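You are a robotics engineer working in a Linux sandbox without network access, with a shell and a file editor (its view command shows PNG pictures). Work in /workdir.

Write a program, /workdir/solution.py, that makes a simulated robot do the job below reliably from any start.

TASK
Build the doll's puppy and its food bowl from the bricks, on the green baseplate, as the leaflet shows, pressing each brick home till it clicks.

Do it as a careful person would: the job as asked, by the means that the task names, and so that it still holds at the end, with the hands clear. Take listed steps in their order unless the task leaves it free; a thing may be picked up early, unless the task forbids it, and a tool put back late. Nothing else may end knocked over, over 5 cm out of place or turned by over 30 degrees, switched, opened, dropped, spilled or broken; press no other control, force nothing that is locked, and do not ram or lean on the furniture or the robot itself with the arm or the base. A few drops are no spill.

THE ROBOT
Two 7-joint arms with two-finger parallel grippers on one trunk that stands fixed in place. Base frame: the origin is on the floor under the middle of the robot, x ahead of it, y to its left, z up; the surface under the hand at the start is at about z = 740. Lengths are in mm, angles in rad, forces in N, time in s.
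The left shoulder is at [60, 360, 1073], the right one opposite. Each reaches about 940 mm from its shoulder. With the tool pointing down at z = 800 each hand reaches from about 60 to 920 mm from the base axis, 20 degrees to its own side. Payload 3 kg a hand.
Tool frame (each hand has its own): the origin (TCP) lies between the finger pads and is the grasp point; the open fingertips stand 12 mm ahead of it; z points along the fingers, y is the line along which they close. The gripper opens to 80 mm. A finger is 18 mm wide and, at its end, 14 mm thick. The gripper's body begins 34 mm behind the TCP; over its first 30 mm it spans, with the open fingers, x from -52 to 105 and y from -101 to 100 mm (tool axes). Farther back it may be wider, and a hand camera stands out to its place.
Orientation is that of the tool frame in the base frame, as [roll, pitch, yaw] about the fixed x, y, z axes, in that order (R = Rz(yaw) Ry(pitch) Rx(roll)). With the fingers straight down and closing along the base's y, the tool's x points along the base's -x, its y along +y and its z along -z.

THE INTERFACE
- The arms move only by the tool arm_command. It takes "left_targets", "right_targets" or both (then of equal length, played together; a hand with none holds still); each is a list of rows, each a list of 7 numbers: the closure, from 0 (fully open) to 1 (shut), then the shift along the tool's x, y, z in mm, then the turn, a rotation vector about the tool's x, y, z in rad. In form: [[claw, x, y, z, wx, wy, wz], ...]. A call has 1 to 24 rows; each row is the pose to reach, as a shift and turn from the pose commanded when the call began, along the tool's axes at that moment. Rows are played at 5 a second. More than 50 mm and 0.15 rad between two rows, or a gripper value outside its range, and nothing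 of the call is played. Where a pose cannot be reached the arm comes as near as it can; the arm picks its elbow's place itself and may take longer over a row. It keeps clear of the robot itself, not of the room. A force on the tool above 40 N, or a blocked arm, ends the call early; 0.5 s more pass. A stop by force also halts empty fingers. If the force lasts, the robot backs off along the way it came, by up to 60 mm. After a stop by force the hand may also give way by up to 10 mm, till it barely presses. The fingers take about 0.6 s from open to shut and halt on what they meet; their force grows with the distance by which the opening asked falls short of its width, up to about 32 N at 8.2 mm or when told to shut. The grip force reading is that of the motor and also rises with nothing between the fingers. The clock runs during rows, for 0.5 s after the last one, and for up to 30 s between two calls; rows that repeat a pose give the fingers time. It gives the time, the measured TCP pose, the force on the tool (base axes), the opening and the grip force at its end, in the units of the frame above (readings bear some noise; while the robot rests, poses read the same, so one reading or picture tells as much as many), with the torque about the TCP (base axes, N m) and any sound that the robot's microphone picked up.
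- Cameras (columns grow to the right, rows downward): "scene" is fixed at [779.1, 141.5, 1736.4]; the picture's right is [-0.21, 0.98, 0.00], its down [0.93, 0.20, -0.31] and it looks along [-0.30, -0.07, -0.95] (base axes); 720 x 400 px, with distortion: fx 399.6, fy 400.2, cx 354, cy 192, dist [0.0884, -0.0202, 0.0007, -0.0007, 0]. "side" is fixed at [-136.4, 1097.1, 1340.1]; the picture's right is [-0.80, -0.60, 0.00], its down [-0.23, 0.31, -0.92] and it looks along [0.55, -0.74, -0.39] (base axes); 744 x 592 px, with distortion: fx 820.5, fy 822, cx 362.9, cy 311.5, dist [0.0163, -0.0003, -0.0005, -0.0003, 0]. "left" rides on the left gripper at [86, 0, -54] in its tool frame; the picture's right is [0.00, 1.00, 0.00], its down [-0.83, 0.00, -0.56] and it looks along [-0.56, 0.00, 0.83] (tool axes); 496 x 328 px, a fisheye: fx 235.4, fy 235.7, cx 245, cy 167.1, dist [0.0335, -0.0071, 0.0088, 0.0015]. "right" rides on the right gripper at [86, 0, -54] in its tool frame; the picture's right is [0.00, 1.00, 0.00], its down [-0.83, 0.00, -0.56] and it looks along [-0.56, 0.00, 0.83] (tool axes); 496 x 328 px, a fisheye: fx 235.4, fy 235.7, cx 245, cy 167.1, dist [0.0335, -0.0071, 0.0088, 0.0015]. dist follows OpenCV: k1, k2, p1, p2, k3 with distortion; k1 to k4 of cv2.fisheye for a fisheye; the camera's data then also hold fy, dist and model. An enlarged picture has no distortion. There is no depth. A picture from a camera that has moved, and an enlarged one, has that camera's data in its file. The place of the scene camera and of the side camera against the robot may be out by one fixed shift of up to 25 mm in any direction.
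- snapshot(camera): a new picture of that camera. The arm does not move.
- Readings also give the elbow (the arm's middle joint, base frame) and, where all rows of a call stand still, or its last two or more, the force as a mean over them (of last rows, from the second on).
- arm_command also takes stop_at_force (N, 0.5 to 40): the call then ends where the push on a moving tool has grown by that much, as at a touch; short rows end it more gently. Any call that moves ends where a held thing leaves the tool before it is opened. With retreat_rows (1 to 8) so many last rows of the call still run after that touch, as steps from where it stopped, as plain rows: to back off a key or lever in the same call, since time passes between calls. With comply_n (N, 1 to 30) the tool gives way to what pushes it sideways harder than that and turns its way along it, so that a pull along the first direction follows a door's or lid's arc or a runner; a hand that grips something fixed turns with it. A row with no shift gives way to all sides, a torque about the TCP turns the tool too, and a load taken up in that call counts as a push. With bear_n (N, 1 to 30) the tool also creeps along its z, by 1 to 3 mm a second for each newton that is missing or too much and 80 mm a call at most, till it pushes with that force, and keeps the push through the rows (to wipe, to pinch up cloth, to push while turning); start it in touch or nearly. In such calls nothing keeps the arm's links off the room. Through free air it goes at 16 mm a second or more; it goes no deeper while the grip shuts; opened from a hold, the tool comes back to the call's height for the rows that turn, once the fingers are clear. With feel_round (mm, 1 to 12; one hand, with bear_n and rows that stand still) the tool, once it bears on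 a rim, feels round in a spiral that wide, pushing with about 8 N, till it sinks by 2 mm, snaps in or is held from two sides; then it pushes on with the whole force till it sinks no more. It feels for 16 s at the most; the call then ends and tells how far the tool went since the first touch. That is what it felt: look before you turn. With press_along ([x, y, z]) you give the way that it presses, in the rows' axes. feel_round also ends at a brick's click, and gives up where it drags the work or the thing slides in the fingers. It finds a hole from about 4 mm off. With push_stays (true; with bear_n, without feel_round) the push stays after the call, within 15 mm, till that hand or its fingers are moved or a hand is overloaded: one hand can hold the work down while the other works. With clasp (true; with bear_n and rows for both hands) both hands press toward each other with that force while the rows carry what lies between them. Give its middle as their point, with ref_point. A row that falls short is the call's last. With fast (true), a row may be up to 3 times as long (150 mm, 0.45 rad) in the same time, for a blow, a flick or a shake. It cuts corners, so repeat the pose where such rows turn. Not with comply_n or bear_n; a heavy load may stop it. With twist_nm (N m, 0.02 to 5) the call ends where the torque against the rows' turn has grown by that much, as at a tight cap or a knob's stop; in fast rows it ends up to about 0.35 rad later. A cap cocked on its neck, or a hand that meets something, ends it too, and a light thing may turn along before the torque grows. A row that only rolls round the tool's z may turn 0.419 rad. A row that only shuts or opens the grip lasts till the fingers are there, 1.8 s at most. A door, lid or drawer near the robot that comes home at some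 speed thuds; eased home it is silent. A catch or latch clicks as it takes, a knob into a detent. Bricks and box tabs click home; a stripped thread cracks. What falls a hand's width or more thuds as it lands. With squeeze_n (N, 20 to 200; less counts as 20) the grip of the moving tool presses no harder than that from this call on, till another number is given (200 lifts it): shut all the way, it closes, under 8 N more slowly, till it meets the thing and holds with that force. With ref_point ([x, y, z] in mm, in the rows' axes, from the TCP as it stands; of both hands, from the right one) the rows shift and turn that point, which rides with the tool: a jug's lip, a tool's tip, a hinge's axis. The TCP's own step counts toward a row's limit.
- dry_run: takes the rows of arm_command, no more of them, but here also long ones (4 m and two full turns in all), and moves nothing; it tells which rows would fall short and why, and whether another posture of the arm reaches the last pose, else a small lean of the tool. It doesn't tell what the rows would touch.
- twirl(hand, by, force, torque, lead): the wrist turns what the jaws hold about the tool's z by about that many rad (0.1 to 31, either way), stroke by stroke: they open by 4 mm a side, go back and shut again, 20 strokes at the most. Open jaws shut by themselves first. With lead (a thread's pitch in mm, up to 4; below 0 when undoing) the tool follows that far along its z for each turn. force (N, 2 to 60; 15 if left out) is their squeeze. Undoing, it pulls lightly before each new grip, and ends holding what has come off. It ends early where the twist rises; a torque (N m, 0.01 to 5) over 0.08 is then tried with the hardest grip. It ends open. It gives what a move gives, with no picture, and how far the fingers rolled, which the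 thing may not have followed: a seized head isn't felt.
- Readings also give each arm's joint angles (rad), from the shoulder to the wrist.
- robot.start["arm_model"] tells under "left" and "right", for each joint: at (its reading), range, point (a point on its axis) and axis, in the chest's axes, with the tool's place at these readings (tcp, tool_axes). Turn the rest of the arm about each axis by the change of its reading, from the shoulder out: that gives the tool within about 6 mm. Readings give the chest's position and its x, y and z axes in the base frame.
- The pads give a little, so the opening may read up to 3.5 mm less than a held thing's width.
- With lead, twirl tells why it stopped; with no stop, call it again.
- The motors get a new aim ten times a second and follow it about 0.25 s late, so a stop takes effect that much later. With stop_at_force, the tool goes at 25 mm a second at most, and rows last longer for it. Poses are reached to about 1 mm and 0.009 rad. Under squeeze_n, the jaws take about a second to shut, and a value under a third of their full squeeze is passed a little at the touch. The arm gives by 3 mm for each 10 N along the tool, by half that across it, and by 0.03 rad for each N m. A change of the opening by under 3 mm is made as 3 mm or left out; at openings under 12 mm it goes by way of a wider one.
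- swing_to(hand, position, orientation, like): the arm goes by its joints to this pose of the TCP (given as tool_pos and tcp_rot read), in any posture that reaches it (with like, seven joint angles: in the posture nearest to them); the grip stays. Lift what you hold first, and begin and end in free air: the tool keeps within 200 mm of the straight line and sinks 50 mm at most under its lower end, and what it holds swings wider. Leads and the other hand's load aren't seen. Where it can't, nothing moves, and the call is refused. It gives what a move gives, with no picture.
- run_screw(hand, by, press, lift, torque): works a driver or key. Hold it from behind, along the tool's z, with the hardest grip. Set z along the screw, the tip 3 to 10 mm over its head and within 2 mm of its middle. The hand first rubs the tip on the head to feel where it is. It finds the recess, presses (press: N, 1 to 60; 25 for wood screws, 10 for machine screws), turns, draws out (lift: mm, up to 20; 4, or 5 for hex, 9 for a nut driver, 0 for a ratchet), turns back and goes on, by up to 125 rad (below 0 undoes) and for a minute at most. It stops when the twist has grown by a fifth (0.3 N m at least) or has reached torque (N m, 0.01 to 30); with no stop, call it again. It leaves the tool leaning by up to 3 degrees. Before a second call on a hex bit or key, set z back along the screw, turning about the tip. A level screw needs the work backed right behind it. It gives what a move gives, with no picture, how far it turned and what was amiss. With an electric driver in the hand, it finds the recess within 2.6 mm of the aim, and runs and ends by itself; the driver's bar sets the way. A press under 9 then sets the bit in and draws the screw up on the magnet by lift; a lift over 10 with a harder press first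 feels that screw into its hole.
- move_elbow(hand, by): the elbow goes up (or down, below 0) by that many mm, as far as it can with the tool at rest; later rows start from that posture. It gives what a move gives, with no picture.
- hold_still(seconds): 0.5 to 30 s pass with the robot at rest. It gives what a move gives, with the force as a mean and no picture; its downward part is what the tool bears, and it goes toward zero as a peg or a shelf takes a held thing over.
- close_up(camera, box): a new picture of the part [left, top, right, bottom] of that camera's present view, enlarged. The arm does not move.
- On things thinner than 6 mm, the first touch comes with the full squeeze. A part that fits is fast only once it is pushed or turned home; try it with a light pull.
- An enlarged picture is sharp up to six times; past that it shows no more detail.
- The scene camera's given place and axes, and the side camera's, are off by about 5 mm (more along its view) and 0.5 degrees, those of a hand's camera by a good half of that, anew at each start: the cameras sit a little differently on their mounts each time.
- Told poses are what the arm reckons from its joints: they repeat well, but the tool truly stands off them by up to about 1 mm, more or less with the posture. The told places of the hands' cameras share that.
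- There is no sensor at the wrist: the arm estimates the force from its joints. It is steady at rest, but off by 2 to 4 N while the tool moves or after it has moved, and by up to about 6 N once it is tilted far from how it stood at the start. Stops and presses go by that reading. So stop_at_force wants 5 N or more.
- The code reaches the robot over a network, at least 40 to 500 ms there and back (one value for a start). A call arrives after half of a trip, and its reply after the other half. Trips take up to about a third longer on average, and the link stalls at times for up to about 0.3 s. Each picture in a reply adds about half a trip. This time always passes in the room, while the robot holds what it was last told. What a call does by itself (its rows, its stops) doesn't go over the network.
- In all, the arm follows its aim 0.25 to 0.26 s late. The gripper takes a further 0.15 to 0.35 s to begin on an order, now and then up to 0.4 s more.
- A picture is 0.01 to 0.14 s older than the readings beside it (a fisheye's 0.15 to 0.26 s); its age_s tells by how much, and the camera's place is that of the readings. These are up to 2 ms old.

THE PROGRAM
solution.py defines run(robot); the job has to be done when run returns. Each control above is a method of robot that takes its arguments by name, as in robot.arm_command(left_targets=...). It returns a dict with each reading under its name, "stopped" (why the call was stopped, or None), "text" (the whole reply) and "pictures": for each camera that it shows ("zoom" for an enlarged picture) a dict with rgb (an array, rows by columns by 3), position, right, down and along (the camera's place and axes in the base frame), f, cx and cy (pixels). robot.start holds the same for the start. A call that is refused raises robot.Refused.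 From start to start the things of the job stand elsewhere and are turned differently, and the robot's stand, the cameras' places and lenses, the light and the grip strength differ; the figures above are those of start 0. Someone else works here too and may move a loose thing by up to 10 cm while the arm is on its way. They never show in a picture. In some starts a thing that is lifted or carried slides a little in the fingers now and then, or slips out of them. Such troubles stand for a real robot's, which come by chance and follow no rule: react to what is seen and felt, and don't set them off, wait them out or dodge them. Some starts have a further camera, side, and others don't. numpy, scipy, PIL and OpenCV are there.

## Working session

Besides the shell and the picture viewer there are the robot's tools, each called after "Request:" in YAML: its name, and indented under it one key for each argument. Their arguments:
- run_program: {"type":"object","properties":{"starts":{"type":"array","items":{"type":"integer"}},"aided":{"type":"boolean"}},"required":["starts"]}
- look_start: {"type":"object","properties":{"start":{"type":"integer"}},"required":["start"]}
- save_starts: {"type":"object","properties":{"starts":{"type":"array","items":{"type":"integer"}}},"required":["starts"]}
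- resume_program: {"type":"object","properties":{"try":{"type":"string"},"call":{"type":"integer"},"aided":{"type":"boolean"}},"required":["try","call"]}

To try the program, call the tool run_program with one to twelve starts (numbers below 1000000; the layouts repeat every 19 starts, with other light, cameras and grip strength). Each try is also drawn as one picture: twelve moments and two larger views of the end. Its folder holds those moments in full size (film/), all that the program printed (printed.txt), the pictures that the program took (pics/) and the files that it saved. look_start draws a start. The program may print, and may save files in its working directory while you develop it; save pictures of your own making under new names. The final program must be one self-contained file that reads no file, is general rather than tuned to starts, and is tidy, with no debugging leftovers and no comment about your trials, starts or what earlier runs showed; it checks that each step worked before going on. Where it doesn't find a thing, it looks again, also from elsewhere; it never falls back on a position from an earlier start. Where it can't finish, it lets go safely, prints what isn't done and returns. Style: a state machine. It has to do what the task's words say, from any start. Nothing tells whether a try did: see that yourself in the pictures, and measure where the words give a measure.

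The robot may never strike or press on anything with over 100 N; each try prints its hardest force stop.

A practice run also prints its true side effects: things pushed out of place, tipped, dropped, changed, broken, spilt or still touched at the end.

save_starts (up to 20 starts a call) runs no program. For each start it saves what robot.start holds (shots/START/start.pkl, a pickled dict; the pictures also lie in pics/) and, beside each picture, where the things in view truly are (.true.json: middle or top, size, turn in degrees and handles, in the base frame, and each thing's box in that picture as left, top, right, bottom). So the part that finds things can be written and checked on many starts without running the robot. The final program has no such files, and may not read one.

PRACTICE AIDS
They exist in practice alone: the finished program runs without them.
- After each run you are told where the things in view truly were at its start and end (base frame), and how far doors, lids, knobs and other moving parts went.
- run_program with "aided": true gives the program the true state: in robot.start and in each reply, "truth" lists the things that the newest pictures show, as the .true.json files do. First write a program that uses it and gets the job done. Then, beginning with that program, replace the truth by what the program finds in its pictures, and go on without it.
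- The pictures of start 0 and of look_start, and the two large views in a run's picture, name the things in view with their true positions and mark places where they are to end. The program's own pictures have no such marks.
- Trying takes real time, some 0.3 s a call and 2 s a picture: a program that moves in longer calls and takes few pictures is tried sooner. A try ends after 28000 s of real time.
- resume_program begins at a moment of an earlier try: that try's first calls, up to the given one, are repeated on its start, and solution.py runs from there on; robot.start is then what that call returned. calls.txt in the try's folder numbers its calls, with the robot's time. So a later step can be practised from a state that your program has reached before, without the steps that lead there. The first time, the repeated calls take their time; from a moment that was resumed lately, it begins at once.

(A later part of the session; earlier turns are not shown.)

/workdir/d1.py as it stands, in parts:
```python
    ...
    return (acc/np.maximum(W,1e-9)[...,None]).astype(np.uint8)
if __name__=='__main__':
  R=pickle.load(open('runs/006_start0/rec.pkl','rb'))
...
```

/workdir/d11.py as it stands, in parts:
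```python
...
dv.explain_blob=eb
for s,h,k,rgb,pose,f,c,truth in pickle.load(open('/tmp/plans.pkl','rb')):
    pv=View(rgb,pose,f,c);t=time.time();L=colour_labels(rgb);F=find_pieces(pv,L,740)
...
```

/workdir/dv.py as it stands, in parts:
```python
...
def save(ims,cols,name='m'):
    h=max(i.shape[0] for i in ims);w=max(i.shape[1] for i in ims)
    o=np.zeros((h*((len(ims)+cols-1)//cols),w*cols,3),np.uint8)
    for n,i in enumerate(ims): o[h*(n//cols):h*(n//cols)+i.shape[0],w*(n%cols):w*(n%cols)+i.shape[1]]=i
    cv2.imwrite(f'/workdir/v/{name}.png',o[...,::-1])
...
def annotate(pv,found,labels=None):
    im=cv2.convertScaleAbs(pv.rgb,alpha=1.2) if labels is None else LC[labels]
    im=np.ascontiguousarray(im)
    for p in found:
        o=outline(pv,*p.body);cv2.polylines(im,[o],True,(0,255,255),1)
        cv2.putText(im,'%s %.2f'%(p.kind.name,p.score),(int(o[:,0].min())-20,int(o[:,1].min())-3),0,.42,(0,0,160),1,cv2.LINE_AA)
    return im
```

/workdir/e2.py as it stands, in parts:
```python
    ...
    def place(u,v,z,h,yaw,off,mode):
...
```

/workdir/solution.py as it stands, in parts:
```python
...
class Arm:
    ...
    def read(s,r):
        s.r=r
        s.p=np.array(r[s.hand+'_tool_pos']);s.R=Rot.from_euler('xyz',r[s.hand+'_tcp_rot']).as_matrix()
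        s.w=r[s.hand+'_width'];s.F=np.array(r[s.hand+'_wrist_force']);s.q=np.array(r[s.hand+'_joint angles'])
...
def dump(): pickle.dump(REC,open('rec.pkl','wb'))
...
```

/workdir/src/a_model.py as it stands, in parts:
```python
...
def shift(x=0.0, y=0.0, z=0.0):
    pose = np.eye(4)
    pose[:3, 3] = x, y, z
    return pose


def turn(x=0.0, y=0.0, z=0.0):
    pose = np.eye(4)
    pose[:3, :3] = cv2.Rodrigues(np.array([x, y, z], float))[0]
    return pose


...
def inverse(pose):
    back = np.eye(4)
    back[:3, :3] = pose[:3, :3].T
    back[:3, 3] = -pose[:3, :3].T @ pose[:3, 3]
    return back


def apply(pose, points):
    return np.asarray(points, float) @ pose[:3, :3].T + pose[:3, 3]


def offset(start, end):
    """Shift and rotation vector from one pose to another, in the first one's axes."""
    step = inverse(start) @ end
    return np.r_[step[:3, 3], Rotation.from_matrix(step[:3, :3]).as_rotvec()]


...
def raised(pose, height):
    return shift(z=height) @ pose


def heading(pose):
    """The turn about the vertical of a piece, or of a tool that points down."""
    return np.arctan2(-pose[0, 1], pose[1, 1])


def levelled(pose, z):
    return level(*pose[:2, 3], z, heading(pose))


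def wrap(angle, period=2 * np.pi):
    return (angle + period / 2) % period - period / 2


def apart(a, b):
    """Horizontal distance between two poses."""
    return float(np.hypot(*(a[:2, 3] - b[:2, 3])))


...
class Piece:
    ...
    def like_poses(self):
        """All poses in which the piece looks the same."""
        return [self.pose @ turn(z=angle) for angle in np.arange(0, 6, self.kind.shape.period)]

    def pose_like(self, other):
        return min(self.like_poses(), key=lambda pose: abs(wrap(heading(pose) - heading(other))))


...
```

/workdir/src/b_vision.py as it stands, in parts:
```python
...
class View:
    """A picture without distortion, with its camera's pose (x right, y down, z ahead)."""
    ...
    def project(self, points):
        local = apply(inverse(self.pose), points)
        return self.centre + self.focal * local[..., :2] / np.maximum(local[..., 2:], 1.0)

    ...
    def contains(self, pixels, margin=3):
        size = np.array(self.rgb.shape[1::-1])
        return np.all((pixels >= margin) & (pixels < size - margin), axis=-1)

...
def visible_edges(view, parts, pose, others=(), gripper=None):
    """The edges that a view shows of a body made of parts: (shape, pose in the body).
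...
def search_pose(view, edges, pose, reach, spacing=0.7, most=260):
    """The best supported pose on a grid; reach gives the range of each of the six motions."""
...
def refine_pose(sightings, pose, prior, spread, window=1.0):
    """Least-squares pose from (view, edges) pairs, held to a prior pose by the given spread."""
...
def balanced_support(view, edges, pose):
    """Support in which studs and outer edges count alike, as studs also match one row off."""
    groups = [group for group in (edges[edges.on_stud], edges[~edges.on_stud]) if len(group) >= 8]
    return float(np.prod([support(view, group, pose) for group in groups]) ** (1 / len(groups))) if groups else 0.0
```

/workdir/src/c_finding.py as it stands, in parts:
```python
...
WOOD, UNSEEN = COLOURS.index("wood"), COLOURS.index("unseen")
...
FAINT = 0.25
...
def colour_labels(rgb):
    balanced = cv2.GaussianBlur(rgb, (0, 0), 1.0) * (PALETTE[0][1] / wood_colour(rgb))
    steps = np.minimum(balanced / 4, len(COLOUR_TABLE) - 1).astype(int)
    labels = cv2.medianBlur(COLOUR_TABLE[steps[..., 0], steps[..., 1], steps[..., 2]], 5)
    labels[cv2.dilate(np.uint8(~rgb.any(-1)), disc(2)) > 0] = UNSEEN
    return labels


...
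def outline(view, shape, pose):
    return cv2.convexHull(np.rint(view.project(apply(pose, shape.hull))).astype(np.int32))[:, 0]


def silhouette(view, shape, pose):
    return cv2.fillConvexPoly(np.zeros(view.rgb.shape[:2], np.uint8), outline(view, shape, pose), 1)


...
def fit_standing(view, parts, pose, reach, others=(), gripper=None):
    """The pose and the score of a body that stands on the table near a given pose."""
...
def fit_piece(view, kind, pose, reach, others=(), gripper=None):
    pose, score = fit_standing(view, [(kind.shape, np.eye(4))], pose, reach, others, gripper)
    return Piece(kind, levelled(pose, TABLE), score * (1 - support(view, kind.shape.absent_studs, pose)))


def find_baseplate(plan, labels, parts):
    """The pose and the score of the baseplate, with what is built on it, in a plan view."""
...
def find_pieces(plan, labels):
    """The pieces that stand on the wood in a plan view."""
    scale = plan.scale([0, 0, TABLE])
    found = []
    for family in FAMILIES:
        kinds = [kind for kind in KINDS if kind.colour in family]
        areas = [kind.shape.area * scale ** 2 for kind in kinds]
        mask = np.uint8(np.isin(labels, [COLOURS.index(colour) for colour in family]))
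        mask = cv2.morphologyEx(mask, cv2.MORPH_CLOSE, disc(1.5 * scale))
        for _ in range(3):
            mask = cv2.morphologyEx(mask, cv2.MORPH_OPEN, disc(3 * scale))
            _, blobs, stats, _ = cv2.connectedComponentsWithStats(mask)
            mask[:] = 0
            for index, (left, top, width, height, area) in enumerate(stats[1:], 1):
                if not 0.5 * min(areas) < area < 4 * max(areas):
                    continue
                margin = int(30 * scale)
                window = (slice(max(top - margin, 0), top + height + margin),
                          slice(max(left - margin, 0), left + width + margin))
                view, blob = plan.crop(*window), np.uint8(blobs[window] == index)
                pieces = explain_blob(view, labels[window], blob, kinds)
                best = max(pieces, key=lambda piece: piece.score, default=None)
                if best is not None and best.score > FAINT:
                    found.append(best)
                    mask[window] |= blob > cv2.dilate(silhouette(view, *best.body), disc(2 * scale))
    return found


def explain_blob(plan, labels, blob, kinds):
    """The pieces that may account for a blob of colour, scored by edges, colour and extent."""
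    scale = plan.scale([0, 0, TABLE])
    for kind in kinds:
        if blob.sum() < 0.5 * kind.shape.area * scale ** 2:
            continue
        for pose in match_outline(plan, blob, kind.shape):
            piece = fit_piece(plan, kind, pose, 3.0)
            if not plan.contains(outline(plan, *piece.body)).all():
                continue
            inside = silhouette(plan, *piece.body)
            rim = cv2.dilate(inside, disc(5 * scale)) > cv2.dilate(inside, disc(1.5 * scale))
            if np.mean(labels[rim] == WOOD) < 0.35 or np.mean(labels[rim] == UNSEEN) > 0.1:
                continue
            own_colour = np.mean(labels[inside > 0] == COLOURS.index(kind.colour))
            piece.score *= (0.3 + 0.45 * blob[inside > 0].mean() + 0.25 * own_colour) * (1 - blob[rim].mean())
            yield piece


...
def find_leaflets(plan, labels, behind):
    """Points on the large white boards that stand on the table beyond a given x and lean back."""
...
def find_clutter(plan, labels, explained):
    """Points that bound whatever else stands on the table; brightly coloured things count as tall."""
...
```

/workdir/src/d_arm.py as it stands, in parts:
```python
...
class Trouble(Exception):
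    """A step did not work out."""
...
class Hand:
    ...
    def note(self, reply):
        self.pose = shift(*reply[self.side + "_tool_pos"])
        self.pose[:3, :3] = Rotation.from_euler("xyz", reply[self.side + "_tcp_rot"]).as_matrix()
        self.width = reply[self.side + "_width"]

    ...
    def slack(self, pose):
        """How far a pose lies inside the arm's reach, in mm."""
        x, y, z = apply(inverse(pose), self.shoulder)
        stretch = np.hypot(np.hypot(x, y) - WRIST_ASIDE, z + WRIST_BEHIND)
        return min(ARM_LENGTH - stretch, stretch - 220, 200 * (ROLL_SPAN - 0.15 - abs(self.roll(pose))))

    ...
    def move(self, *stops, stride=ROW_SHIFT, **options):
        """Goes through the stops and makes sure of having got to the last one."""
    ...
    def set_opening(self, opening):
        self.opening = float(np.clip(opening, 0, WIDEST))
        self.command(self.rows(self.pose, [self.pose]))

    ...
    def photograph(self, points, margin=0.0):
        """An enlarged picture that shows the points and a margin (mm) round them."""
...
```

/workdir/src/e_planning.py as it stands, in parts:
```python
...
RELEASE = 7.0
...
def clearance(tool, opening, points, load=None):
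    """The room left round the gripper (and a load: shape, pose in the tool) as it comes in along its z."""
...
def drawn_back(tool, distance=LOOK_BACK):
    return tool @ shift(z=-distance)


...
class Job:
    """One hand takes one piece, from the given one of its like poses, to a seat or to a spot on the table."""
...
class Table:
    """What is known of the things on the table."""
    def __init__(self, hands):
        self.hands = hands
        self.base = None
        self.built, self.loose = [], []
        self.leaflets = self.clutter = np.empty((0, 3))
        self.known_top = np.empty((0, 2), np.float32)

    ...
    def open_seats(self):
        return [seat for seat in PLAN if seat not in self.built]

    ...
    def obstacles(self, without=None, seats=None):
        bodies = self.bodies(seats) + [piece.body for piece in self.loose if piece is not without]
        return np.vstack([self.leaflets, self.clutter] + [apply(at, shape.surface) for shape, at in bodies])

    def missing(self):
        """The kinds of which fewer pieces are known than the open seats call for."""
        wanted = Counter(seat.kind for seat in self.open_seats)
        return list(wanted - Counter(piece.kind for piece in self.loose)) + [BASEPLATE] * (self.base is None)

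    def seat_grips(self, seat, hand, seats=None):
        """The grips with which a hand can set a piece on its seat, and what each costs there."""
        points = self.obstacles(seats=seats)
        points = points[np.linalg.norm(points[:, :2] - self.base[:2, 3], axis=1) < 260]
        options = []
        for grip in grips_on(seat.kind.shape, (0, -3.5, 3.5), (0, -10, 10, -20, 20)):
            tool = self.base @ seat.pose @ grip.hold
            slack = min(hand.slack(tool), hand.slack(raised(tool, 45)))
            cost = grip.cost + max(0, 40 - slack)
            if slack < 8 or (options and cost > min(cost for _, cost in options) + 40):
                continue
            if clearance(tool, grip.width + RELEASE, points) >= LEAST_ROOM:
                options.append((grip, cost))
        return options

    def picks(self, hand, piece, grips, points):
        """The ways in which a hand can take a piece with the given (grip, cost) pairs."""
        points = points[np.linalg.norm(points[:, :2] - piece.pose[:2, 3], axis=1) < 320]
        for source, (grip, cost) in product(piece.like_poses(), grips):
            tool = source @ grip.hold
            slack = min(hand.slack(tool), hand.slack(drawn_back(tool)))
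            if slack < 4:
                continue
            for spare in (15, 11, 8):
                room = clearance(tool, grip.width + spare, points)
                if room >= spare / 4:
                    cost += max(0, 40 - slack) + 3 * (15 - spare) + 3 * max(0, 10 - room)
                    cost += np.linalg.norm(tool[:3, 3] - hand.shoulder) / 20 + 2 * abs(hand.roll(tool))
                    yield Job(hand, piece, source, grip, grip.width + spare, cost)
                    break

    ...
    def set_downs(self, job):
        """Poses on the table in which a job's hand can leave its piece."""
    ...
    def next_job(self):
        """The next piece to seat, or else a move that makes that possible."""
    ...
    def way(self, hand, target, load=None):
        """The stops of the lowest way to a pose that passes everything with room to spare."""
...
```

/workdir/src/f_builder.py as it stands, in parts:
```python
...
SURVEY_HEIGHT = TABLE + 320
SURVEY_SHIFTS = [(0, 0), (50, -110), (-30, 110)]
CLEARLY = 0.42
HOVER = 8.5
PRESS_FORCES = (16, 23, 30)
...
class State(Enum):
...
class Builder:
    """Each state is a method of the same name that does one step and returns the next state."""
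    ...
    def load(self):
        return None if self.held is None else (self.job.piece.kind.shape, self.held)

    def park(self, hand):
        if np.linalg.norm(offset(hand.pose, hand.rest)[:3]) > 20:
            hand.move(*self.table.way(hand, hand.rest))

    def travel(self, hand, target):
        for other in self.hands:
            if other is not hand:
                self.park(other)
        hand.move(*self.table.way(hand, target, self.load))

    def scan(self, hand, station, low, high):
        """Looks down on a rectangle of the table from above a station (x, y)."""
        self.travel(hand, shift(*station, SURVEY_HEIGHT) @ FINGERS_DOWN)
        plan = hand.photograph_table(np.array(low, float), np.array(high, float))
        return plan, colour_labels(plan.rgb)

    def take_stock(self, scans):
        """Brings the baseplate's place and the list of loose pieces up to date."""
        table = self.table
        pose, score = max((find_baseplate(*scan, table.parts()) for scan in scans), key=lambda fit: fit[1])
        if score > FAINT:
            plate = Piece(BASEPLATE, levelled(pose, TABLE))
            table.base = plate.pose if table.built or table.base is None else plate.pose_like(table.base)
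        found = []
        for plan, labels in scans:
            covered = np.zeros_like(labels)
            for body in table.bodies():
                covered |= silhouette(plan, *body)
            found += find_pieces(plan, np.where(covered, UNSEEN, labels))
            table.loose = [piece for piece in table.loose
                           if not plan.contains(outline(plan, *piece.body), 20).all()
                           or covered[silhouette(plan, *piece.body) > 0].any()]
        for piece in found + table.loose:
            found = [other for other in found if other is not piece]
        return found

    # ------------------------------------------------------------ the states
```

```bash
cd /workdir; python3 - <<'E'
s=open('src/f_builder.py').read()
s=s[:s.index('    def take_stock')]
s+='''    def rescan(self, hand, pose):
        """Looks afresh at everything round a place."""
        centre = pose[:2, 3]
        station = centre + [-90, 0] + SURVEY_SHIFTS[self.troubles % len(SURVEY_SHIFTS)]
        while hand.slack(shift(*station, SURVEY_HEIGHT) @ FINGERS_DOWN) < 25:
            station += 0.15 * ([480, 200 * hand.sign] - station)
        self.table.take_stock([self.scan(hand, station, centre - 210, centre + 210)])

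    def look_at_piece(self, hand, piece):
        """What stands where a piece is expected, if anything does."""
        view = hand.photograph(apply(piece.pose, piece.kind.shape.hull), 14.0)
        others = [other.body for other in self.table.loose
                  if other is not piece and apart(other.pose, piece.pose) < 110]
        fits = []
        for kind in (kind for kind in KINDS if kind.colour == piece.kind.colour):
            for angle in np.arange(0, kind.shape.period - 0.1, QUARTER):
                fit = fit_piece(view, kind, piece.pose @ turn(z=angle), 7.0, others, hand.gripper)
                fits.append(fit)
        return max(fits, key=lambda fit: fit.score + 0.05 * (fit.kind is piece.kind))

    def look_at_baseplate(self, hand):
        """Corrects the baseplate's pose; tells whether it is still about where it was."""
        table = self.table
        view = hand.photograph(np.vstack([apply(at, shape.hull) for shape, at in table.bodies()]), 10.0)
        others = [(self.load[0], hand.pose @ self.held)] if self.load else []
        pose, score = fit_standing(view, table.parts(), table.base, 7.0, others, hand.gripper)
        if score > 0.33:
            table.base = levelled(pose, TABLE)
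        return score > 0.33

    def see_load(self, hand, view, thoroughly):
        """Corrects the pose of the held piece in the tool frame; tells whether it is in the fingers."""
        pose = hand.pose
        edges = visible_edges(view, [self.load], pose, gripper=hand.gripper)
        if thoroughly:
            pose = search_pose(view, edges, pose, [6, 0.5, 4, 0, 0.25, 0])
            edges = visible_edges(view, [self.load], pose, gripper=hand.gripper)
        pose = refine_pose([(view, edges)], pose, pose, [2, 0.5, 0.6, 0.008, 0.03, 0.008])
        if balanced_support(view, edges, pose) < 0.3:
            return False
        self.held = inverse(hand.pose) @ pose @ self.held
        return True

    def see_seat(self, hand, view, seat, pose, others):
        """The pose of a seat, from the edges of the pieces round it."""
        parts = [(shape, inverse(seat.pose) @ at) for shape, at in self.table.parts()]
        edges = visible_edges(view, parts, pose, others, hand.gripper)
        start = search_pose(view, edges, pose, [2.0, 2.0, 0, 0, 0, 0], 0.5)
        pose = refine_pose([(view, edges)], start, pose, [2, 2, 0.6, 0.004, 0.004, 0.02])
        if balanced_support(view, edges, pose) < 0.25:
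            raise Trouble("the puppy is not where it was")
        return pose

    def sight(self, thoroughly=False):
        """Measures the held piece and its seat in one picture."""
        hand, seat = self.job.hand, self.job.seat
        hull = seat.kind.shape.hull
        view = hand.photograph(np.vstack([apply(hand.pose @ self.held, hull), apply(self.target, hull),
                                          apply(raised(self.target, -BRICK), hull)]), 12.0)
        if not self.see_load(hand, view, thoroughly):
            raise Trouble(f"the {seat.kind.name} is not in the fingers as it should be")
        self.target = self.see_seat(hand, view, seat, self.target, [(seat.kind.shape, hand.pose @ self.held)])

    def over_seat(self, gap, stand_off=0.0):
        """The tool pose that holds the piece over its seat, standing off from pieces beside it."""
        aside = stand_off * self.table.open_side(self.job.seat)
        return self.target @ shift(*aside, gap) @ inverse(self.held)

    # ------------------------------------------------------------ the states

    def calibrate(self):
        for hand in self.hands:
            for x in (None, 520, 400):
                if x is not None:
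                    hand.move(shift(x, hand.pose[1, 3], SURVEY_HEIGHT) @ FINGERS_DOWN)
                if hand.calibrate():
                    break
            else:
                print(f"the {hand.side} camera could not be checked against its fingers")
        return State.SURVEY

    def survey(self):
        dx, dy = SURVEY_SHIFTS[self.surveys % len(SURVEY_SHIFTS)]
        self.surveys += 1
        scans = []
        for hand in self.hands:
            ys = sorted([-130 * hand.sign, 660 * hand.sign])
            for x, xs in ((440, (290, 760)), (690, (560, 1050))):
                station = x + dx, (260 + dy) * hand.sign
                scans.append(self.scan(hand, station, *zip(xs, ys)))
        self.table.take_stock(scans)
        if self.table.missing() and self.surveys < len(SURVEY_SHIFTS):
            return State.SURVEY
        if self.table.base is None:
            print("the green baseplate was not found")
            return State.FINISH
        self.table.take_surroundings(scans)
        return State.CHOOSE

    def choose(self):
        if not self.table.open_seats:
            return State.FINISH
        self.job = self.table.next_job()
        if self.job is not None:
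            return State.FETCH
        if self.surveys < 2 * len(SURVEY_SHIFTS):
            return State.SURVEY
        print(f"no {self.table.open_seats[0].kind.name} can be found and taken")
        return State.FINISH

    def fetch(self):
        job, hand, table = self.job, self.job.hand, self.table
        hand.opening = job.opening
        table.tried.append(job.source @ job.grip.hold)
        self.travel(hand, drawn_back(table.tried[-1]))
        seen = self.look_at_piece(hand, job.piece)
        if seen.score < CLEARLY:
            raise Trouble(f"the {job.piece.kind.name} is not where it was")
        expected = job.piece.kind
        job.piece.kind, job.piece.pose, job.piece.score = seen.kind, seen.pose, seen.score
        source = seen.pose_like(job.source)
        tool = source @ job.grip.hold
        if seen.kind is not expected or abs(wrap(heading(source) - heading(job.source))) > 0.2:
            return State.CHOOSE
        if clearance(tool, job.opening, table.obstacles(job.piece)) < 0:
            return State.CHOOSE
        hand.move(drawn_back(tool, 24))
        hand.move(tool, stop_at_force=10)
        hand.set_opening(0)
        if not -3.6 < hand.width - job.grip.width < 1.5:
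            raise Trouble(f"the fingers did not close on the {seen.kind.name}")
        table.loose.remove(job.piece)
        table.tried.pop()
        self.held = inverse(hand.pose) @ source
        self.attempts = 0
        return State.APPROACH if job.seat else State.SET_DOWN

    def set_down(self):
        job, hand, shape = self.job, self.job.hand, self.job.piece.kind.shape
        if job.spot is None:
            job.spot = next(self.table.set_downs(job), job.source)
        self.travel(hand, raised(job.spot, 32) @ job.grip.hold)
        self.see_load(hand, hand.photograph(apply(hand.pose @ self.held, shape.hull), 14.0), True)
        tool = job.spot @ job.grip.hold
        lowest = apply(tool @ self.held, shape.hull)[:, 2].min()
        hand.move(raised(tool, max(0.0, TABLE + 0.4 - lowest)), stop_at_force=10)
        hand.set_opening(job.opening)
        job.piece.pose = levelled(hand.pose @ self.held, TABLE)
        self.held = None
        self.table.loose.append(job.piece)
        hand.move(drawn_back(hand.pose))
        return State.CHOOSE

    def approach(self):
        job, hand, table = self.job, self.job.hand, self.table
        top = max(at[2, 3] + shape.top for shape, at in table.parts())
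        gap = max(30.0, top + 14 - job.seat.pose[2, 3])
        self.target = table.base @ job.seat.pose
        if hand.slack(self.over_seat(0)) < 2:
            return State.SET_DOWN
        self.travel(hand, self.over_seat(gap))
        if not self.look_at_baseplate(hand):
            raise Trouble("the baseplate is not where it was")
        self.target = table.base @ job.seat.pose
        self.sight(thoroughly=True)
        if clearance(self.over_seat(0), job.grip.width + RELEASE, table.obstacles()) < -0.5:
            return State.SET_DOWN
        return State.ALIGN

    def align(self):
        hand = self.job.hand
        for stand_off in (1.5, 1.0, 1.0):
            hand.move(self.over_seat(HOVER + 14, stand_off), self.over_seat(HOVER, stand_off), stride=8)
            self.sight()
            error = offset(hand.pose, self.over_seat(HOVER, stand_off))
            if np.hypot(*error[:2]) < 0.7 and np.linalg.norm(error[3:]) < 0.025:
                break
        return State.PRESS

    def press(self):
        hand = self.job.hand
        self.attempts += 1
        hand.move(self.over_seat(STUD_HEIGHT + 1, 0.2), self.over_seat(STUD_HEIGHT - 1, 0.1), stride=2)
        for force in PRESS_FORCES:
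            if hand.press(force, 1.2):
                return State.VERIFY
            if offset(self.target, hand.pose @ self.held)[2] > STUD_HEIGHT - 0.7:
                break
        raise Trouble(f"the {self.job.seat.kind.name} did not click")

    def verify(self):
        job, hand, table = self.job, self.job.hand, self.table
        shape = job.seat.kind.shape
        hand.set_opening(job.grip.width + RELEASE)
        self.held = None
        hand.move(raised(hand.pose, 34))
        view = hand.photograph(np.vstack([apply(raised(self.target, up), shape.hull) for up in (0, -BRICK)]), 14.0)
        seat = self.see_seat(hand, view, job.seat, self.target, [(shape, self.target)])
        edges = visible_edges(view, [(shape, np.eye(4))], seat, table.bodies(), hand.gripper)
        pose = refine_pose([(view, edges)], seat, seat, [1, 1, 1, 0.01, 0.01, 0.02], 1.5)
        if balanced_support(view, edges, pose) < 0.3 or np.linalg.norm(offset(seat, pose)[:3]) > 1.5:
            raise Trouble(f"the {job.seat.kind.name} does not sit on its seat")
        table.built.append(job.seat)
        table.base = levelled(seat @ inverse(job.seat.pose), TABLE)
        return State.CHOOSE

    def recover(self):
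        if self.job is None:
            return State.SURVEY
        job, hand = self.job, self.job.hand
        hand.note(self.robot.hold_still(seconds=0.5))
        holding = self.held is not None and abs(hand.width - job.grip.width) < 4
        if not holding:
            self.held = None
            hand.set_opening(max(job.opening, hand.width + RELEASE))
        hand.move(raised(hand.pose, 35))
        self.rescan(hand, hand.pose)
        if not holding:
            return State.CHOOSE
        return State.APPROACH if job.seat and self.attempts < 3 else State.SET_DOWN

    def finish(self):
        for hand in self.hands:
            self.park(hand)
        for seat in self.table.open_seats:
            print(f"not done: step {seat.step}, {seat.kind.name}")
        return State.DONE


def run(robot):
    Builder(robot).run()
'''
open('src/f_builder.py','w').write(s)
s=open('src/e_planning.py').read()
s=s.replace("""        self.built, self.loose = [], []
""","""        self.built, self.loose, self.tried = [], [], []
""")
s=s.replace('''    def seat_grips(self''','''    def take_stock(self, scans):
        """Brings the baseplate's pose and the loose pieces up to date from (plan view, labels) pairs."""
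        pose, score = max((find_baseplate(*scan, self.parts()) for scan in scans), key=lambda fit: fit[1])
        if score > FAINT:
            self.base = levelled(pose, TABLE)
            if not self.built:
                self.base = min(Piece(BASEPLATE, self.base).like_poses(), key=self.remoteness)
        found = []
        for plan, labels in scans:
            covered = silhouettes(plan, self.bodies())
            found += find_pieces(plan, np.where(covered, UNSEEN, labels))
            self.loose = [piece for piece in self.loose if not plan.contains(outline(plan, *piece.body), 20).all()
                          or (covered & silhouettes(plan, [piece.body])).any()]
        candidates, self.loose = sorted(found, key=lambda piece: -piece.score) + self.loose, []
        for piece in candidates:
            if all(apart(piece.pose, other.pose) > 18 for other in self.loose):
                self.loose.append(piece)

    def take_surroundings(self, scans):
        """Notes the leaflets, the clutter, and where there surely is table top."""
        bodies = self.bodies() + [piece.body for piece in self.loose]
        leaflets, clutter = [], []
        for plan, labels in scans:
            points, covered = find_leaflets(plan, labels, self.base[0, 3])
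            leaflets.append(points)
            clutter.append(find_clutter(plan, labels, covered | silhouettes(plan, bodies)))
        self.leaflets, self.clutter = np.vstack(leaflets), np.vstack(clutter)
        sure = [self.base] + [piece.pose for piece in self.loose if piece.score > 1.5 * FAINT]
        self.known_top = np.vstack([self.known_top, np.float32(sure)[:, :2, 3]])

    def remoteness(self, base):
        """How far the arms have to stretch to build on a baseplate in this pose."""
        return sum(min(np.linalg.norm((base @ seat.pose)[:2, 3] - hand.shoulder[:2]) for hand in self.hands) ** 8
                   for seat in PLAN)

    def open_side(self, seat):
        """The direction (x, y in the seat's frame) away from the built pieces that stand against a seat."""
        away = np.zeros(2)
        for other in self.built:
            corners = apply(inverse(seat.pose) @ other.pose, other.kind.shape.hull)
            low, high = corners.min(0), corners.max(0)
            gaps = np.maximum(low[:2], -high[:2]) - seat.kind.shape.half
            if high[2] > STUD_HEIGHT + 1 and gaps.max() < 1 and gaps.min() < -1:
                away[gaps.argmax()] -= np.sign(low[gaps.argmax()])
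        return away

    def seat_grips(self''')
s=s.replace("""                    yield Job(hand,""","""                    cost += 200 * max(0, 0.45 - piece.score) + 150 * sum(
                        apart(tool, old) < 15 and abs(wrap(heading(tool) - heading(old))) < 0.3 for old in self.tried)
                    yield Job(hand,""")
open('src/e_planning.py','w').write(s)
s=open('src/c_finding.py').read()
s=s.replace('''def silhouette(view, shape, pose):
    return cv2.fillConvexPoly(np.zeros(view.rgb.shape[:2], np.uint8), outline(view, shape, pose), 1)
''','''def silhouettes(view, bodies):
    mask = np.zeros(view.rgb.shape[:2], np.uint8)
    for shape, pose in bodies:
        cv2.fillConvexPoly(mask, outline(view, shape, pose), 1)
    return mask
''').replace("silhouette(view, *best.body)","silhouettes(view, [best.body])").replace("silhouette(plan, *piece.body)","silhouettes(plan, [piece.body])")
open('src/c_finding.py','w').write(s)
E
cat > src/z_dev.py <<'E'


# ================================================================ DEV HOOKS
import time as _t, pickle as _pk, builtins as _b, traceback as _tb
np.set_printoptions(precision=2, suppress=True, linewidth=220)
_LOG = open('log.txt', 'w'); _REC = []; _S = {'t': 0, 'truth': None, 'state': '', 'b': None, 'T0': _t.time()}
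def log(*a):
    _b.print('%6.1f' % _S['t'], *a, file=_LOG, flush=True)
def print(*a):
    log('PRINT', *a); _b.print('%.0f' % _S['t'], *[str(x)[:150] for x in a])
def _ps(p): return '[%.1f %.1f %.1f | %.1f]' % (*p[:3, 3], np.degrees(heading(p)))
def _wrap(cls, name, after):
    f = getattr(cls, name) if cls else globals()[name]
    def g(*a, **k):
        r = f(*a, **k); after(r, *a, **k); return r
    setattr(cls, name, g) if cls else globals().__setitem__(name, g)
def _cmd(r, h, rows, **k):
    _S['t'] = r['t']
    if r.get('truth'): _S['truth'] = r['truth']
    ex = [l for l in r['text'].split('\n') if 'heard' in l or 'stopped' in l or 'short' in l or 'bear' in l]
    log('   cmd', h.side[0], len(rows), {a: b for a, b in k.items() if a != 'press_along'}, _ps(h.pose), 'F', r[h.side + '_wrist_force'], 'w', h.width, *ex)
    if k.get('bear_n') and _S['b'].held is not None: log('      seat err', _err())
def _err():
    b = _S['b']; return offset(b.target, b.job.hand.pose @ b.held) * [1, 1, 1, 1e3, 1e3, 1e3]
_wrap(Hand, 'command', _cmd)
def _photo(v, h, *a):
    b = _S['b']; n = len(_REC); v.n = n
    _REC.append(dict(n=n, state=_S['state'], jpg=cv2.imencode('.jpg', v.rgb, [1, 93])[1], pose=v.pose, f=v.focal, c=v.centre, tool=h.pose, w=h.width, side=h.side,
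                     held=b.held, target=b.target, base=b.table.base, built=[PLAN.index(s) for s in b.table.built], fits=[]))
_wrap(Hand, 'photograph', _photo)
def _sup(r, v, e, p):
    if hasattr(v, 'n'): _REC[v.n]['fits'].append((r, v.project(apply(p, e.points)).astype(np.float16), p))
    if hasattr(v, 'n') and _S['state'] != 'fetch': log('      pic', v.n, 'support %.2f' % r, len(e))
_wrap(None, 'balanced_support', _sup)
_wrap(Builder, 'look_at_piece', lambda r, b, h, p: log('   seen pic', len(_REC) - 1, r.kind.name, '%.2f' % r.score, _ps(r.pose), 'expected', _ps(p.pose)))
_wrap(Builder, 'sight', lambda r, b, **k: log('   sight err', _err(), 'held', offset(inverse(b.job.grip.hold), b.held) * [1, 1, 1, 1e3, 1e3, 1e3], 'seat', offset(b.table.base @ b.job.seat.pose, b.target) * [1, 1, 1, 1e3, 1e3, 1e3]))
_wrap(Hand, 'calibrate', lambda r, h: log('   calibrated', r, h.mount[:3, 3]))
def _stock(r, t, scans):
    log('   stock', None if t.base is None else _ps(t.base), 'missing', [k.name for k in t.missing()], len(t.loose))
    for p in t.loose: log('        ', p.kind.name, _ps(p.pose), '%.2f' % p.score)
    _S.setdefault('scans', []).append([(cv2.imencode('.jpg', p.rgb, [1, 95])[1], p.pose, p.focal, p.centre) for p, l in scans])
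_wrap(Table, 'take_stock', _stock)
def _job(j, t):
    if j: log('   JOB', j.hand.side, j.piece.kind.name, _ps(j.source @ j.grip.hold), 'seat', j.seat and PLAN.index(j.seat), 'spot', j.spot is not None and _ps(j.spot), 'cost %.0f grip %.0f w %.0f open %.0f slack %.0f' % (j.cost, j.grip.cost, j.grip.width, j.opening, j.hand.slack(j.source @ j.grip.hold)))
_wrap(Table, 'next_job', _job)
def _state(name):
    f = getattr(Builder, name)
    def g(b):
        _S['state'] = name; _S['b'] = b; log(name.upper(), '(real %.0f)' % (_t.time() - _S['T0']))
        if name == 'choose' and len(b.table.built) >= DEV.get('stop', 99) or b.troubles > DEV.get('troubles', 99) and name != 'finish': return State.FINISH
        return f(b)
    setattr(Builder, name, g)
DEV = {}
#EXPERIMENT
for _s in State:
    if _s is not State.DONE: _state(_s.name.lower())
def run(robot):
    try:
        Builder(robot).run()
    except Exception:
        log(_tb.format_exc()); _b.print(_tb.format_exc()[-900:])
    finally:
        _pk.dump(dict(rec=_REC, scans=_S.get('scans')), open('rec.pkl', 'wb'))
        _b.print('built', len(_S['b'].table.built), 'troubles', _S['b'].troubles, 'real %.0f' % (_t.time() - _S['T0']))
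E
cat > build.sh <<'E'
#!/bin/bash
# build.sh final | build.sh [experiment.py]
cd /workdir
if [ "$1" = final ]; then cat src/[a-y]_*.py > solution.py
else cat src/[a-y]_*.py > solution.py; sed "/^#EXPERIMENT/r ${1:-/dev/null}" src/z_dev.py >> solution.py; fi
python3 -m py_compile solution.py && wc -l solution.py
E
chmod +x build.sh; echo "DEV.update(troubles=5)" > x0.py; ./build.sh x0.py
cat > d12.py <<'E'
from dv import *
class FakeHand(Hand):
    def __init__(s,side):
        s.side=side;s.sign=1 if side=='left' else -1;s.shoulder=np.array([60,360.*s.sign,1073]);s.rest=shift(380,500*s.sign,1060)@FINGERS_DOWN;s.pose=s.rest;s.opening=s.width=80
def simulate(scans,verbose=True):
    T=Table([FakeHand('left'),FakeHand('right')]);T.take_stock(scans);T.take_surroundings(scans)
    print('missing',[k.name for k in T.missing()],len(T.loose),'leaflet',len(T.leaflets),'clutter',len(T.clutter),T.base[:2,3])
    ims=[]
    for p,l in scans:
        im=annotate(p,T.loose)
        for P,c in((T.leaflets,(255,0,0)),(T.clutter,(0,0,255))):
            for u in p.project(P[P[:,2]<741]).astype(int): cv2.circle(im,tuple(int(x) for x in u),3,c,-1)
        ims.append(cv2.resize(im,None,fx=.55,fy=.55,interpolation=cv2.INTER_AREA))
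    save(ims,2)
    out=[]
    while T.open_seats:
        t=time.time();j=T.next_job()
        if j is None: print('STUCK',T.open_seats[0].kind.name);break
        h=j.hand;tool=j.source@j.grip.hold;h.opening=h.width=j.opening
        w1=T.way(h,drawn_back(tool));h.pose=tool;h.opening=0;h.width=j.grip.width;T.loose.remove(j.piece)
        end=(T.base@j.seat.pose if j.seat else j.spot)@j.grip.hold
        w2=T.way(h,raised(end,45),(j.piece.kind.shape,inverse(j.grip.hold)));h.pose=raised(end,34)
        if j.seat: T.built.append(j.seat)
        else: j.piece.pose=j.spot;T.loose.append(j.piece)
        out.append('%s%s:c%.0f/g%.0f%s'%(h.side[0],PLAN.index(j.seat) if j.seat else ' RELAY '+j.piece.kind.name,j.cost,j.grip.cost,' %.1fs'%(time.time()-t) if time.time()-t>1.5 else ''))
    print(' '.join(out))
if __name__=='__main__':
  P=pickle.load(open('/tmp/plans.pkl','rb'))
  for s in map(int,sys.argv[1:]):
    sc=[View(*o[3:7]) for o in P if o[0]==s];simulate([(v,colour_labels(v.rgb)) for v in sc])
E
python3 d12.py 0 8 18
```

```text
1500 solution.py
missing [] 20 leaflet 2356 clutter 3040 [515.21  -0.32]
r0:c34/g0 r1:c35/g0 l2:c39/g0 r3:c43/g0 l4:c48/g0 r5:c51/g0 l6:c47/g0 r7:c39/g0 l8:c39/g0 l9:c44/g0 r10:c37/g0 l11:c40/g0 l12:c52/g4 l13:c54/g0 l14:c42/g8 r15:c43/g0 l16:c46/g0 l17:c74/g0 r18:c40/g0 l19:c49/g0
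missing [] 20 leaflet 2325 clutter 1612 [702.26 174.  ]
l0:c38/g0 l1:c47/g0 l2:c38/g0 l3:c40/g0 l4:c47/g0 r5:c131/g70 l6:c42/g0 r RELAY orange 2x4 brick:c114/g61 l7:c41/g0 l8:c53/g0 l9:c42/g0 r10:c137/g70 l11:c38/g0 l12:c44/g0 l RELAY black 1x2 tile:c48/g4 l13:c44/g0 l14:c63/g8 l15:c120/g35 l16:c38/g0 l17:c52/g0 l18:c57/g0 l19:c36/g0
missing [] 20 leaflet 1891 clutter 748 [691.49  88.17]
STUCK brown 2x2 tile
l0:c50/g4 r1:c45/g0 l2:c44/g0 r3:c44/g0 l4:c88/g0 l RELAY yellow 2x2 tile:c147/g53 l5:c64/g4 l6:c46/g0 l7:c43/g0 r8:c47/g0
```

Request:
run_program:
  starts: [0]
  aided: true

```text
start 0: the program ran to its end; ended at 181 s after 114 calls; force stops 0; side effects: puppy is still touched; picture: runs/008_start0/film.png
truly, at the start (base frame, mm): green base plate middle [515.0, -1.0, 745.0], turned -92.0 degrees; white two-by-two brick middle [478.0, -201.0, 752.0], turned -103.0 degrees; white two-by-two brick middle [554.0, 225.0, 752.0], turned -82.0 degrees; orange two-by-two brick middle [575.0, 158.0, 752.0], turned 146.0 degrees; orange two-by-two brick middle [628.0, -25.0, 752.0], turned 45.0 degrees; blue two-by-two brick middle [697.0, 10.0, 752.0], turned 172.0 degrees; yellow two-by-two building tile middle [678.0, -105.0, 743.0], turned 102.0 degrees; white two-by-six building plate middle [660.0, 362.0, 745.0], turned -41.0 degrees; orange two-by-four brick middle [568.0, -157.0, 752.0], turned 1.0 degrees; white two-by-two brick middle [426.0, -96.0, 752.0], turned -166.0 degrees; brown two-by-two building tile middle [531.0, 363.0, 743.0], turned 177.0 degrees; orange two-by-two sloped brick middle [515.0, 283.0, 752.0], turned -138.0 degrees; red two-by-two building plate middle [400.0, 18.0, 745.0], turned -73.0 degrees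; white two-by-three brick middle [708.0, 95.0, 752.0], turned -91.0 degrees; orange two-by-four building plate middle [453.0, 204.0, 745.0], turned -159.0 degrees; black one-by-two building tile middle [712.0, 473.0, 743.0], turned 57.0 degrees
truly, at the end (base frame, mm): green base plate middle [380.0, -451.0, 1021.0], turned 90.0 degrees; white two-by-two brick middle [380.0, -500.0, 1053.0], turned -180.0 degrees; white two-by-two brick middle [554.0, 225.0, 752.0], turned -82.0 degrees; orange two-by-two brick middle [575.0, 158.0, 752.0], turned 146.0 degrees; orange two-by-two brick middle [628.0, -25.0, 752.0], turned 45.0 degrees; blue two-by-two brick middle [697.0, 10.0, 752.0], turned 172.0 degrees; yellow two-by-two building tile middle [678.0, -105.0, 743.0], turned 102.0 degrees; white two-by-six building plate middle [660.0, 362.0, 745.0], turned -41.0 degrees; orange two-by-four brick middle [568.0, -157.0, 752.0], turned 1.0 degrees; white two-by-two brick middle [380.0, -499.0, 1034.0], turned -180.0 degrees; brown two-by-two building tile middle [531.0, 363.0, 743.0], turned 177.0 degrees; orange two-by-two sloped brick middle [515.0, 283.0, 752.0], turned -138.0 degrees; red two-by-two building plate middle [400.0, 18.0, 745.0], turned -73.0 degrees; white two-by-three brick middle [708.0, 95.0, 752.0], turned -91.0 degrees; orange two-by-four building plate middle [453.0, 204.0, 745.0], turned -159.0 degrees; black one-by-two building tile middle [712.0, 473.0, 743.0], turned 57.0 degrees
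63 press: the white 2x2 brick did not click
93 verify: the right hand fell short
128 align: the right hand fell short
131 recover: the right hand fell short
150 approach: the baseplate is not where it was
172 approach: the baseplate is not where it was
181 not done: step 2, white 2x2 brick
181 not done: step 2, white 2x2 brick
181 not done: step 3, orange 2x2 brick
181 not done: step 3, orange 2x2 brick
181 not done: step 4, blue 2x2 brick
181 not done: step 4, yellow 2x2 tile
181 not done: step 5, white 2x6 plate
181 not done: step 6, orange 2x4 brick
181 not done: step 6, white 2x2 brick
181 not done: step 7, brown 2x2 tile
181 not done: step 7, red 2x2 plate
181 not done: step 7, orange sloped brick
181 not done: step 8, white 2x3 brick
181 not done: step 9, black 1x2 tile
181 not done: step 9, orange 2x4 plate
181 not done: step 10, orange 2x2 brick
181 not done: step 10, brown 1x2 brick
181 not done: step 10, brown 1x2 brick
181 not done: step 11, orange 2x4 plate
181 not done: step 11, pink 2x2 plate
built 0 troubles 6 real 181
```

```bash
cd /workdir; grep -v "^ *[0-9.]* \{9\}" runs/008_start0/log.txt | sed -n 1,110p | cut -c1-230
```

```text
   0.0 CALIBRATE (real 0)
   0.8    cmd l 1 {} [469.8 206.5 1084.5 | 0.0] F [0.0, 0.0, 0.0] w 79.9
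   2.7    cmd l 1 {} [469.7 206.7 1084.5 | 0.1] F [0.1, -0.1, 0.0] w 39.9
   2.7    calibrated True [ 86.44  -3.63 -54.52]
   4.1    cmd r 1 {} [579.3 -228.9 1043.9 | 0.3] F [0.2, 0.3, 0.0] w 79.9
   5.7    cmd r 1 {} [579.3 -228.9 1043.9 | 0.3] F [0.2, 0.1, 0.0] w 39.9
   5.7    calibrated True [ 87.74  -1.42 -59.01]
   5.7 SURVEY (real 6)
  10.1    cmd r 16 {} [379.6 -499.3 1059.7 | -0.0] F [0.1, -0.5, -0.6] w 39.9
  11.4    cmd l 3 {} [440.2 260.0 1059.6 | 0.1] F [0.3, -0.2, -0.5] w 39.9
  16.1    cmd l 9 {} [689.9 259.1 1060.3 | -0.1] F [-1.2, 1.6, -0.4] w 39.9
  21.6    cmd l 13 {} [379.9 500.7 1059.2 | -0.1] F [1.0, 0.5, -0.4] w 39.9
  25.5    cmd r 16 {} [440.0 -260.3 1060.4 | -0.0] F [-1.8, -0.9, -1.7] w 39.9
  29.9    cmd r 7 {} [690.4 -260.9 1060.6 | -0.0] F [-2.4, -1.7, -1.8] w 39.9
  29.9    stock [516.6 -0.1 740.0 | -91.4] missing [] 20
  29.9 CHOOSE (real 38)
  29.9    JOB right white 2x2 brick [425.2 -95.5 758.5 | 14.1] seat 0 spot False cost 34 grip 0 w 32 open 47 slack 159
  29.9 FETCH (real 39)
  43.5    cmd r 13 {} [425.9 -96.2 795.2 | 13.9] F [-1.3, -2.1, -1.9] w 46.9
  43.5    seen pic 28 white 2x2 brick 0.81 [425.9 -95.0 740.0 | 13.9] expected [425.2 -95.5 740.0 | 14.1]
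  45.2    cmd r 2 {} [425.7 -94.8 782.5 | 13.9] F [1.7, -0.7, -0.4] w 46.9
  47.1    cmd r 2 {'stop_at_force': 10} [425.8 -95.4 758.1 | 14.2] F [-2.6, -2.1, -2.0] w 46.9
  48.7    cmd r 1 {} [425.7 -95.2 758.1 | 14.2] F [-2.5, -2.1, -1.8] w 31.0
  48.7 APPROACH (real 49)
  53.8    cmd r 22 {} [502.3 23.0 802.6 | 150.4] F [0.1, -0.4, -1.9] w 31.0
  55.9    cmd r 7 {} [518.0 48.6 795.1 | 178.9] F [-0.4, -0.1, -2.0] w 31.0
  55.9       pic 29 support 0.60 1516
  55.9       pic 30 support 0.70 178
  55.9       pic 30 support 0.76 577
  55.9    sight err [-1.24  0.73 30.9   8.65 -0.66  4.97] held [ 0.08 -0.42  0.24  7.22  0.96 -3.94] seat [ 0.04 -0.12 -0.46  0.58  0.07  1.87]
  55.9 ALIGN (real 59)
  58.7    cmd r 6 {} [517.2 47.4 772.4 | 178.4] F [-1.4, 0.7, 0.5] w 31.0
  58.7       pic 31 support 0.76 177
  58.7       pic 31 support 0.85 331
  58.7    sight err [-0.05  0.01  8.21  0.95 -0.21 -2.64] held [ 0.03 -0.23  0.35  6.93  2.06 -3.14] seat [ 0.07 -0.11 -0.36  0.99 -1.33  1.29]
  58.7 PRESS (real 62)
  60.9    cmd r 6 {} [517.7 47.6 768.5 | 178.4] F [-1.4, 0.5, 1.4] w 31.0
  62.9    cmd r 6 {'bear_n': 16} [518.1 47.9 768.4 | 178.5] F [-4.3, -3.2, 15.9] w 31.0
  62.9       seat err [-0.61  0.8   4.22 -4.05  1.78 -0.65]
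  62.9 PRINT press: the white 2x2 brick did not click
  62.9 RECOVER (real 65)
  65.2    cmd r 2 {} [517.3 46.8 795.8 | 178.4] F [-1.1, -0.1, -3.4] w 31.0
  70.3    cmd r 22 {} [495.2 -15.7 1060.2 | 79.2] F [-1.2, 1.4, -2.6] w 31.0
  73.4    cmd r 12 {} [478.9 -63.9 1060.0 | 0.6] F [-0.8, 1.3, -1.5] w 31.0
  73.4    stock [514.9 0.3 740.0 | -91.3] missing ['white 2x2 brick'] 19
  73.4 APPROACH (real 79)
  81.1    cmd r 22 {} [512.3 34.6 833.4 | 157.3] F [0.2, -0.5, -1.3] w 31.0
  83.0    cmd r 6 {} [516.8 48.1 794.9 | 178.4] F [-1.0, 0.7, -0.8] w 31.0
  83.0       pic 36 support 0.61 1534
  83.0       pic 37 support 0.73 178
  83.0       pic 37 support 0.75 595
  83.0    sight err [-0.2  -0.67 30.54 -2.75 -3.92 -1.44] held [ 0.04 -0.27  0.47  2.37  2.34 -2.23] seat [-0.11  0.04 -0.07  1.13  0.66  1.27]
  83.0 ALIGN (real 87)
  85.7    cmd r 6 {} [517.4 47.7 772.6 | 178.7] F [0.2, 0.3, 0.2] w 31.0
  85.7       pic 38 support 0.75 178
  85.7       pic 38 support 0.85 328
  85.7    sight err [-0.22  0.17  8.4   3.8   3.19  5.18] held [ 0.02 -0.19  0.45  5.4   2.87 -1.3 ] seat [ 0.19 -0.06 -0.25  1.59  0.11  0.57]
  85.7 PRESS (real 89)
  88.0    cmd r 6 {} [517.4 47.6 768.0 | 178.4] F [-1.4, -0.7, 0.2] w 31.0
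  89.9    cmd r 6 {'bear_n': 16} [518.2 48.3 764.2 | 178.4] F [-3.4, -4.1, 15.4] w 31.0 heard: click
  89.9       seat err [-0.81  0.94  0.    3.81  1.17  0.18]
  89.9 VERIFY (real 93)
  91.6    cmd r 1 {} [518.1 48.4 764.2 | 178.4] F [-1.2, -0.8, -1.0] w 38.9
  92.7    cmd r 2 {} [517.5 47.1 790.1 | 178.3] F [-0.3, -0.9, -0.4] w 38.9
  92.7 PRINT verify: the right hand fell short
  92.7 RECOVER (real 95)
  95.2    cmd r 1 {} [517.4 47.0 790.0 | 178.3] F [-0.4, -0.9, -0.4] w 46.9
  96.3    cmd r 2 {} [517.9 47.5 824.7 | 178.3] F [-0.6, 1.2, -2.7] w 46.9
 101.5    cmd r 22 {} [457.3 103.0 1060.3 | 89.0] F [-2.5, -1.1, -0.6] w 46.9
 105.4    cmd r 16 {} [397.7 157.9 1059.8 | 0.2] F [-1.3, -1.9, -1.3] w 46.9
 105.4    stock [516.0 0.6 740.0 | -91.9] missing ['white 2x2 brick'] 19
 105.4 CHOOSE (real 106)
 105.4    JOB right white 2x2 brick [477.4 -200.7 758.5 | 77.5] seat 0 spot False cost 35 grip 0 w 32 open 47 slack 155
 105.4 FETCH (real 108)
 114.3    cmd r 22 {} [471.7 -184.9 812.3 | 74.5] F [-1.2, 1.0, -1.0] w 46.9
 115.8    cmd r 4 {} [475.5 -200.4 795.3 | 77.2] F [-0.6, 3.1, -1.1] w 46.9
 115.8    seen pic 43 white 2x2 brick 0.83 [477.4 -200.1 740.0 | 77.4] expected [477.4 -200.7 740.0 | 77.5]
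 117.5    cmd r 2 {} [477.7 -200.2 782.9 | 77.7] F [0.3, 0.7, -0.3] w 46.9
 119.3    cmd r 2 {'stop_at_force': 10} [478.1 -200.2 758.5 | 77.1] F [-1.4, -0.6, -1.5] w 46.9
 120.7    cmd r 1 {} [478.1 -200.1 758.4 | 77.1] F [-1.4, -0.6, -1.3] w 31.0
 120.7 APPROACH (real 116)
 125.6    cmd r 21 {} [515.7 49.4 796.0 | 177.7] F [-0.9, 2.5, -2.1] w 31.0
 125.6       pic 44 support 0.57 1561
 125.6       pic 45 support 0.76 177
 125.6       pic 45 support 0.70 623
 125.6    sight err [-0.89 -2.27 31.02  5.61 -2.9  -4.62] held [ 0.17 -0.01 -0.18  0.27 -3.2   4.03] seat [ 0.07 -0.14 -0.1   1.64  0.25  1.61]
 125.6 ALIGN (real 123)
 128.3    cmd r 6 {} [519.4 49.4 783.8 | 178.0] F [-6.8, -3.8, 23.3] w 31.0 heard: click
 128.3 PRINT align: the right hand fell short
 128.3 RECOVER (real 124)
 130.8    cmd r 2 {} [518.8 48.1 808.0 | 178.0] F [0.2, -0.2, -2.8] w 31.0
 130.8 PRINT recover: the right hand fell short
 130.8 RECOVER (real 127)
 133.1    cmd r 2 {} [518.6 48.0 842.4 | 178.0] F [0.3, 0.1, -2.7] w 31.0
 138.3    cmd r 22 {} [495.0 -17.6 1060.1 | 72.0] F [-1.5, -1.5, -0.3] w 31.0
 141.2    cmd r 11 {} [479.3 -61.8 1060.8 | 0.2] F [-0.3, 1.2, -1.7] w 31.0
 141.2    stock [516.7 0.4 740.0 | -91.9] missing ['white 2x2 brick', 'orange 2x2 brick', 'yellow 2x2 tile', 'brown 1x2 brick'] 14
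 141.2 APPROACH (real 140)
 148.2    cmd r 22 {} [512.9 36.6 833.3 | 156.5] F [-0.2, -1.3, -0.3] w 31.0
 150.1    cmd r 6 {} [517.8 50.3 795.1 | 177.7] F [-1.2, -1.0, -2.4] w 31.0
 150.1       pic 50 support 0.25 1473
 150.1 PRINT approach: the baseplate is not where it was
 150.1 RECOVER (real 148)
 152.8    cmd r 2 {} [517.8 50.2 830.1 | 177.7] F [-0.9, -0.7, -2.1] w 31.0
 158.0    cmd r 22 {} [455.2 106.0 1060.8 | 86.4] F [1.3, -0.9, -2.7] w 31.0
 161.7    cmd r 15 {} [397.1 158.8 1060.4 | 0.3] F [0.4, 0.5, -1.4] w 31.0
 161.7    stock [516.7 0.4 740.0 | -91.9] missing ['white 2x2 brick', 'orange 2x4 plate', 'brown 1x2 brick'] 15
 161.7 APPROACH (real 164)
 168.8    cmd r 22 {} [485.0 78.1 870.0 | 130.3] F [-0.3, -0.4, -3.4] w 31.0
 171.7    cmd r 11 {} [517.2 48.0 794.6 | 177.7] F [-1.7, -0.1, -1.7] w 31.0
```

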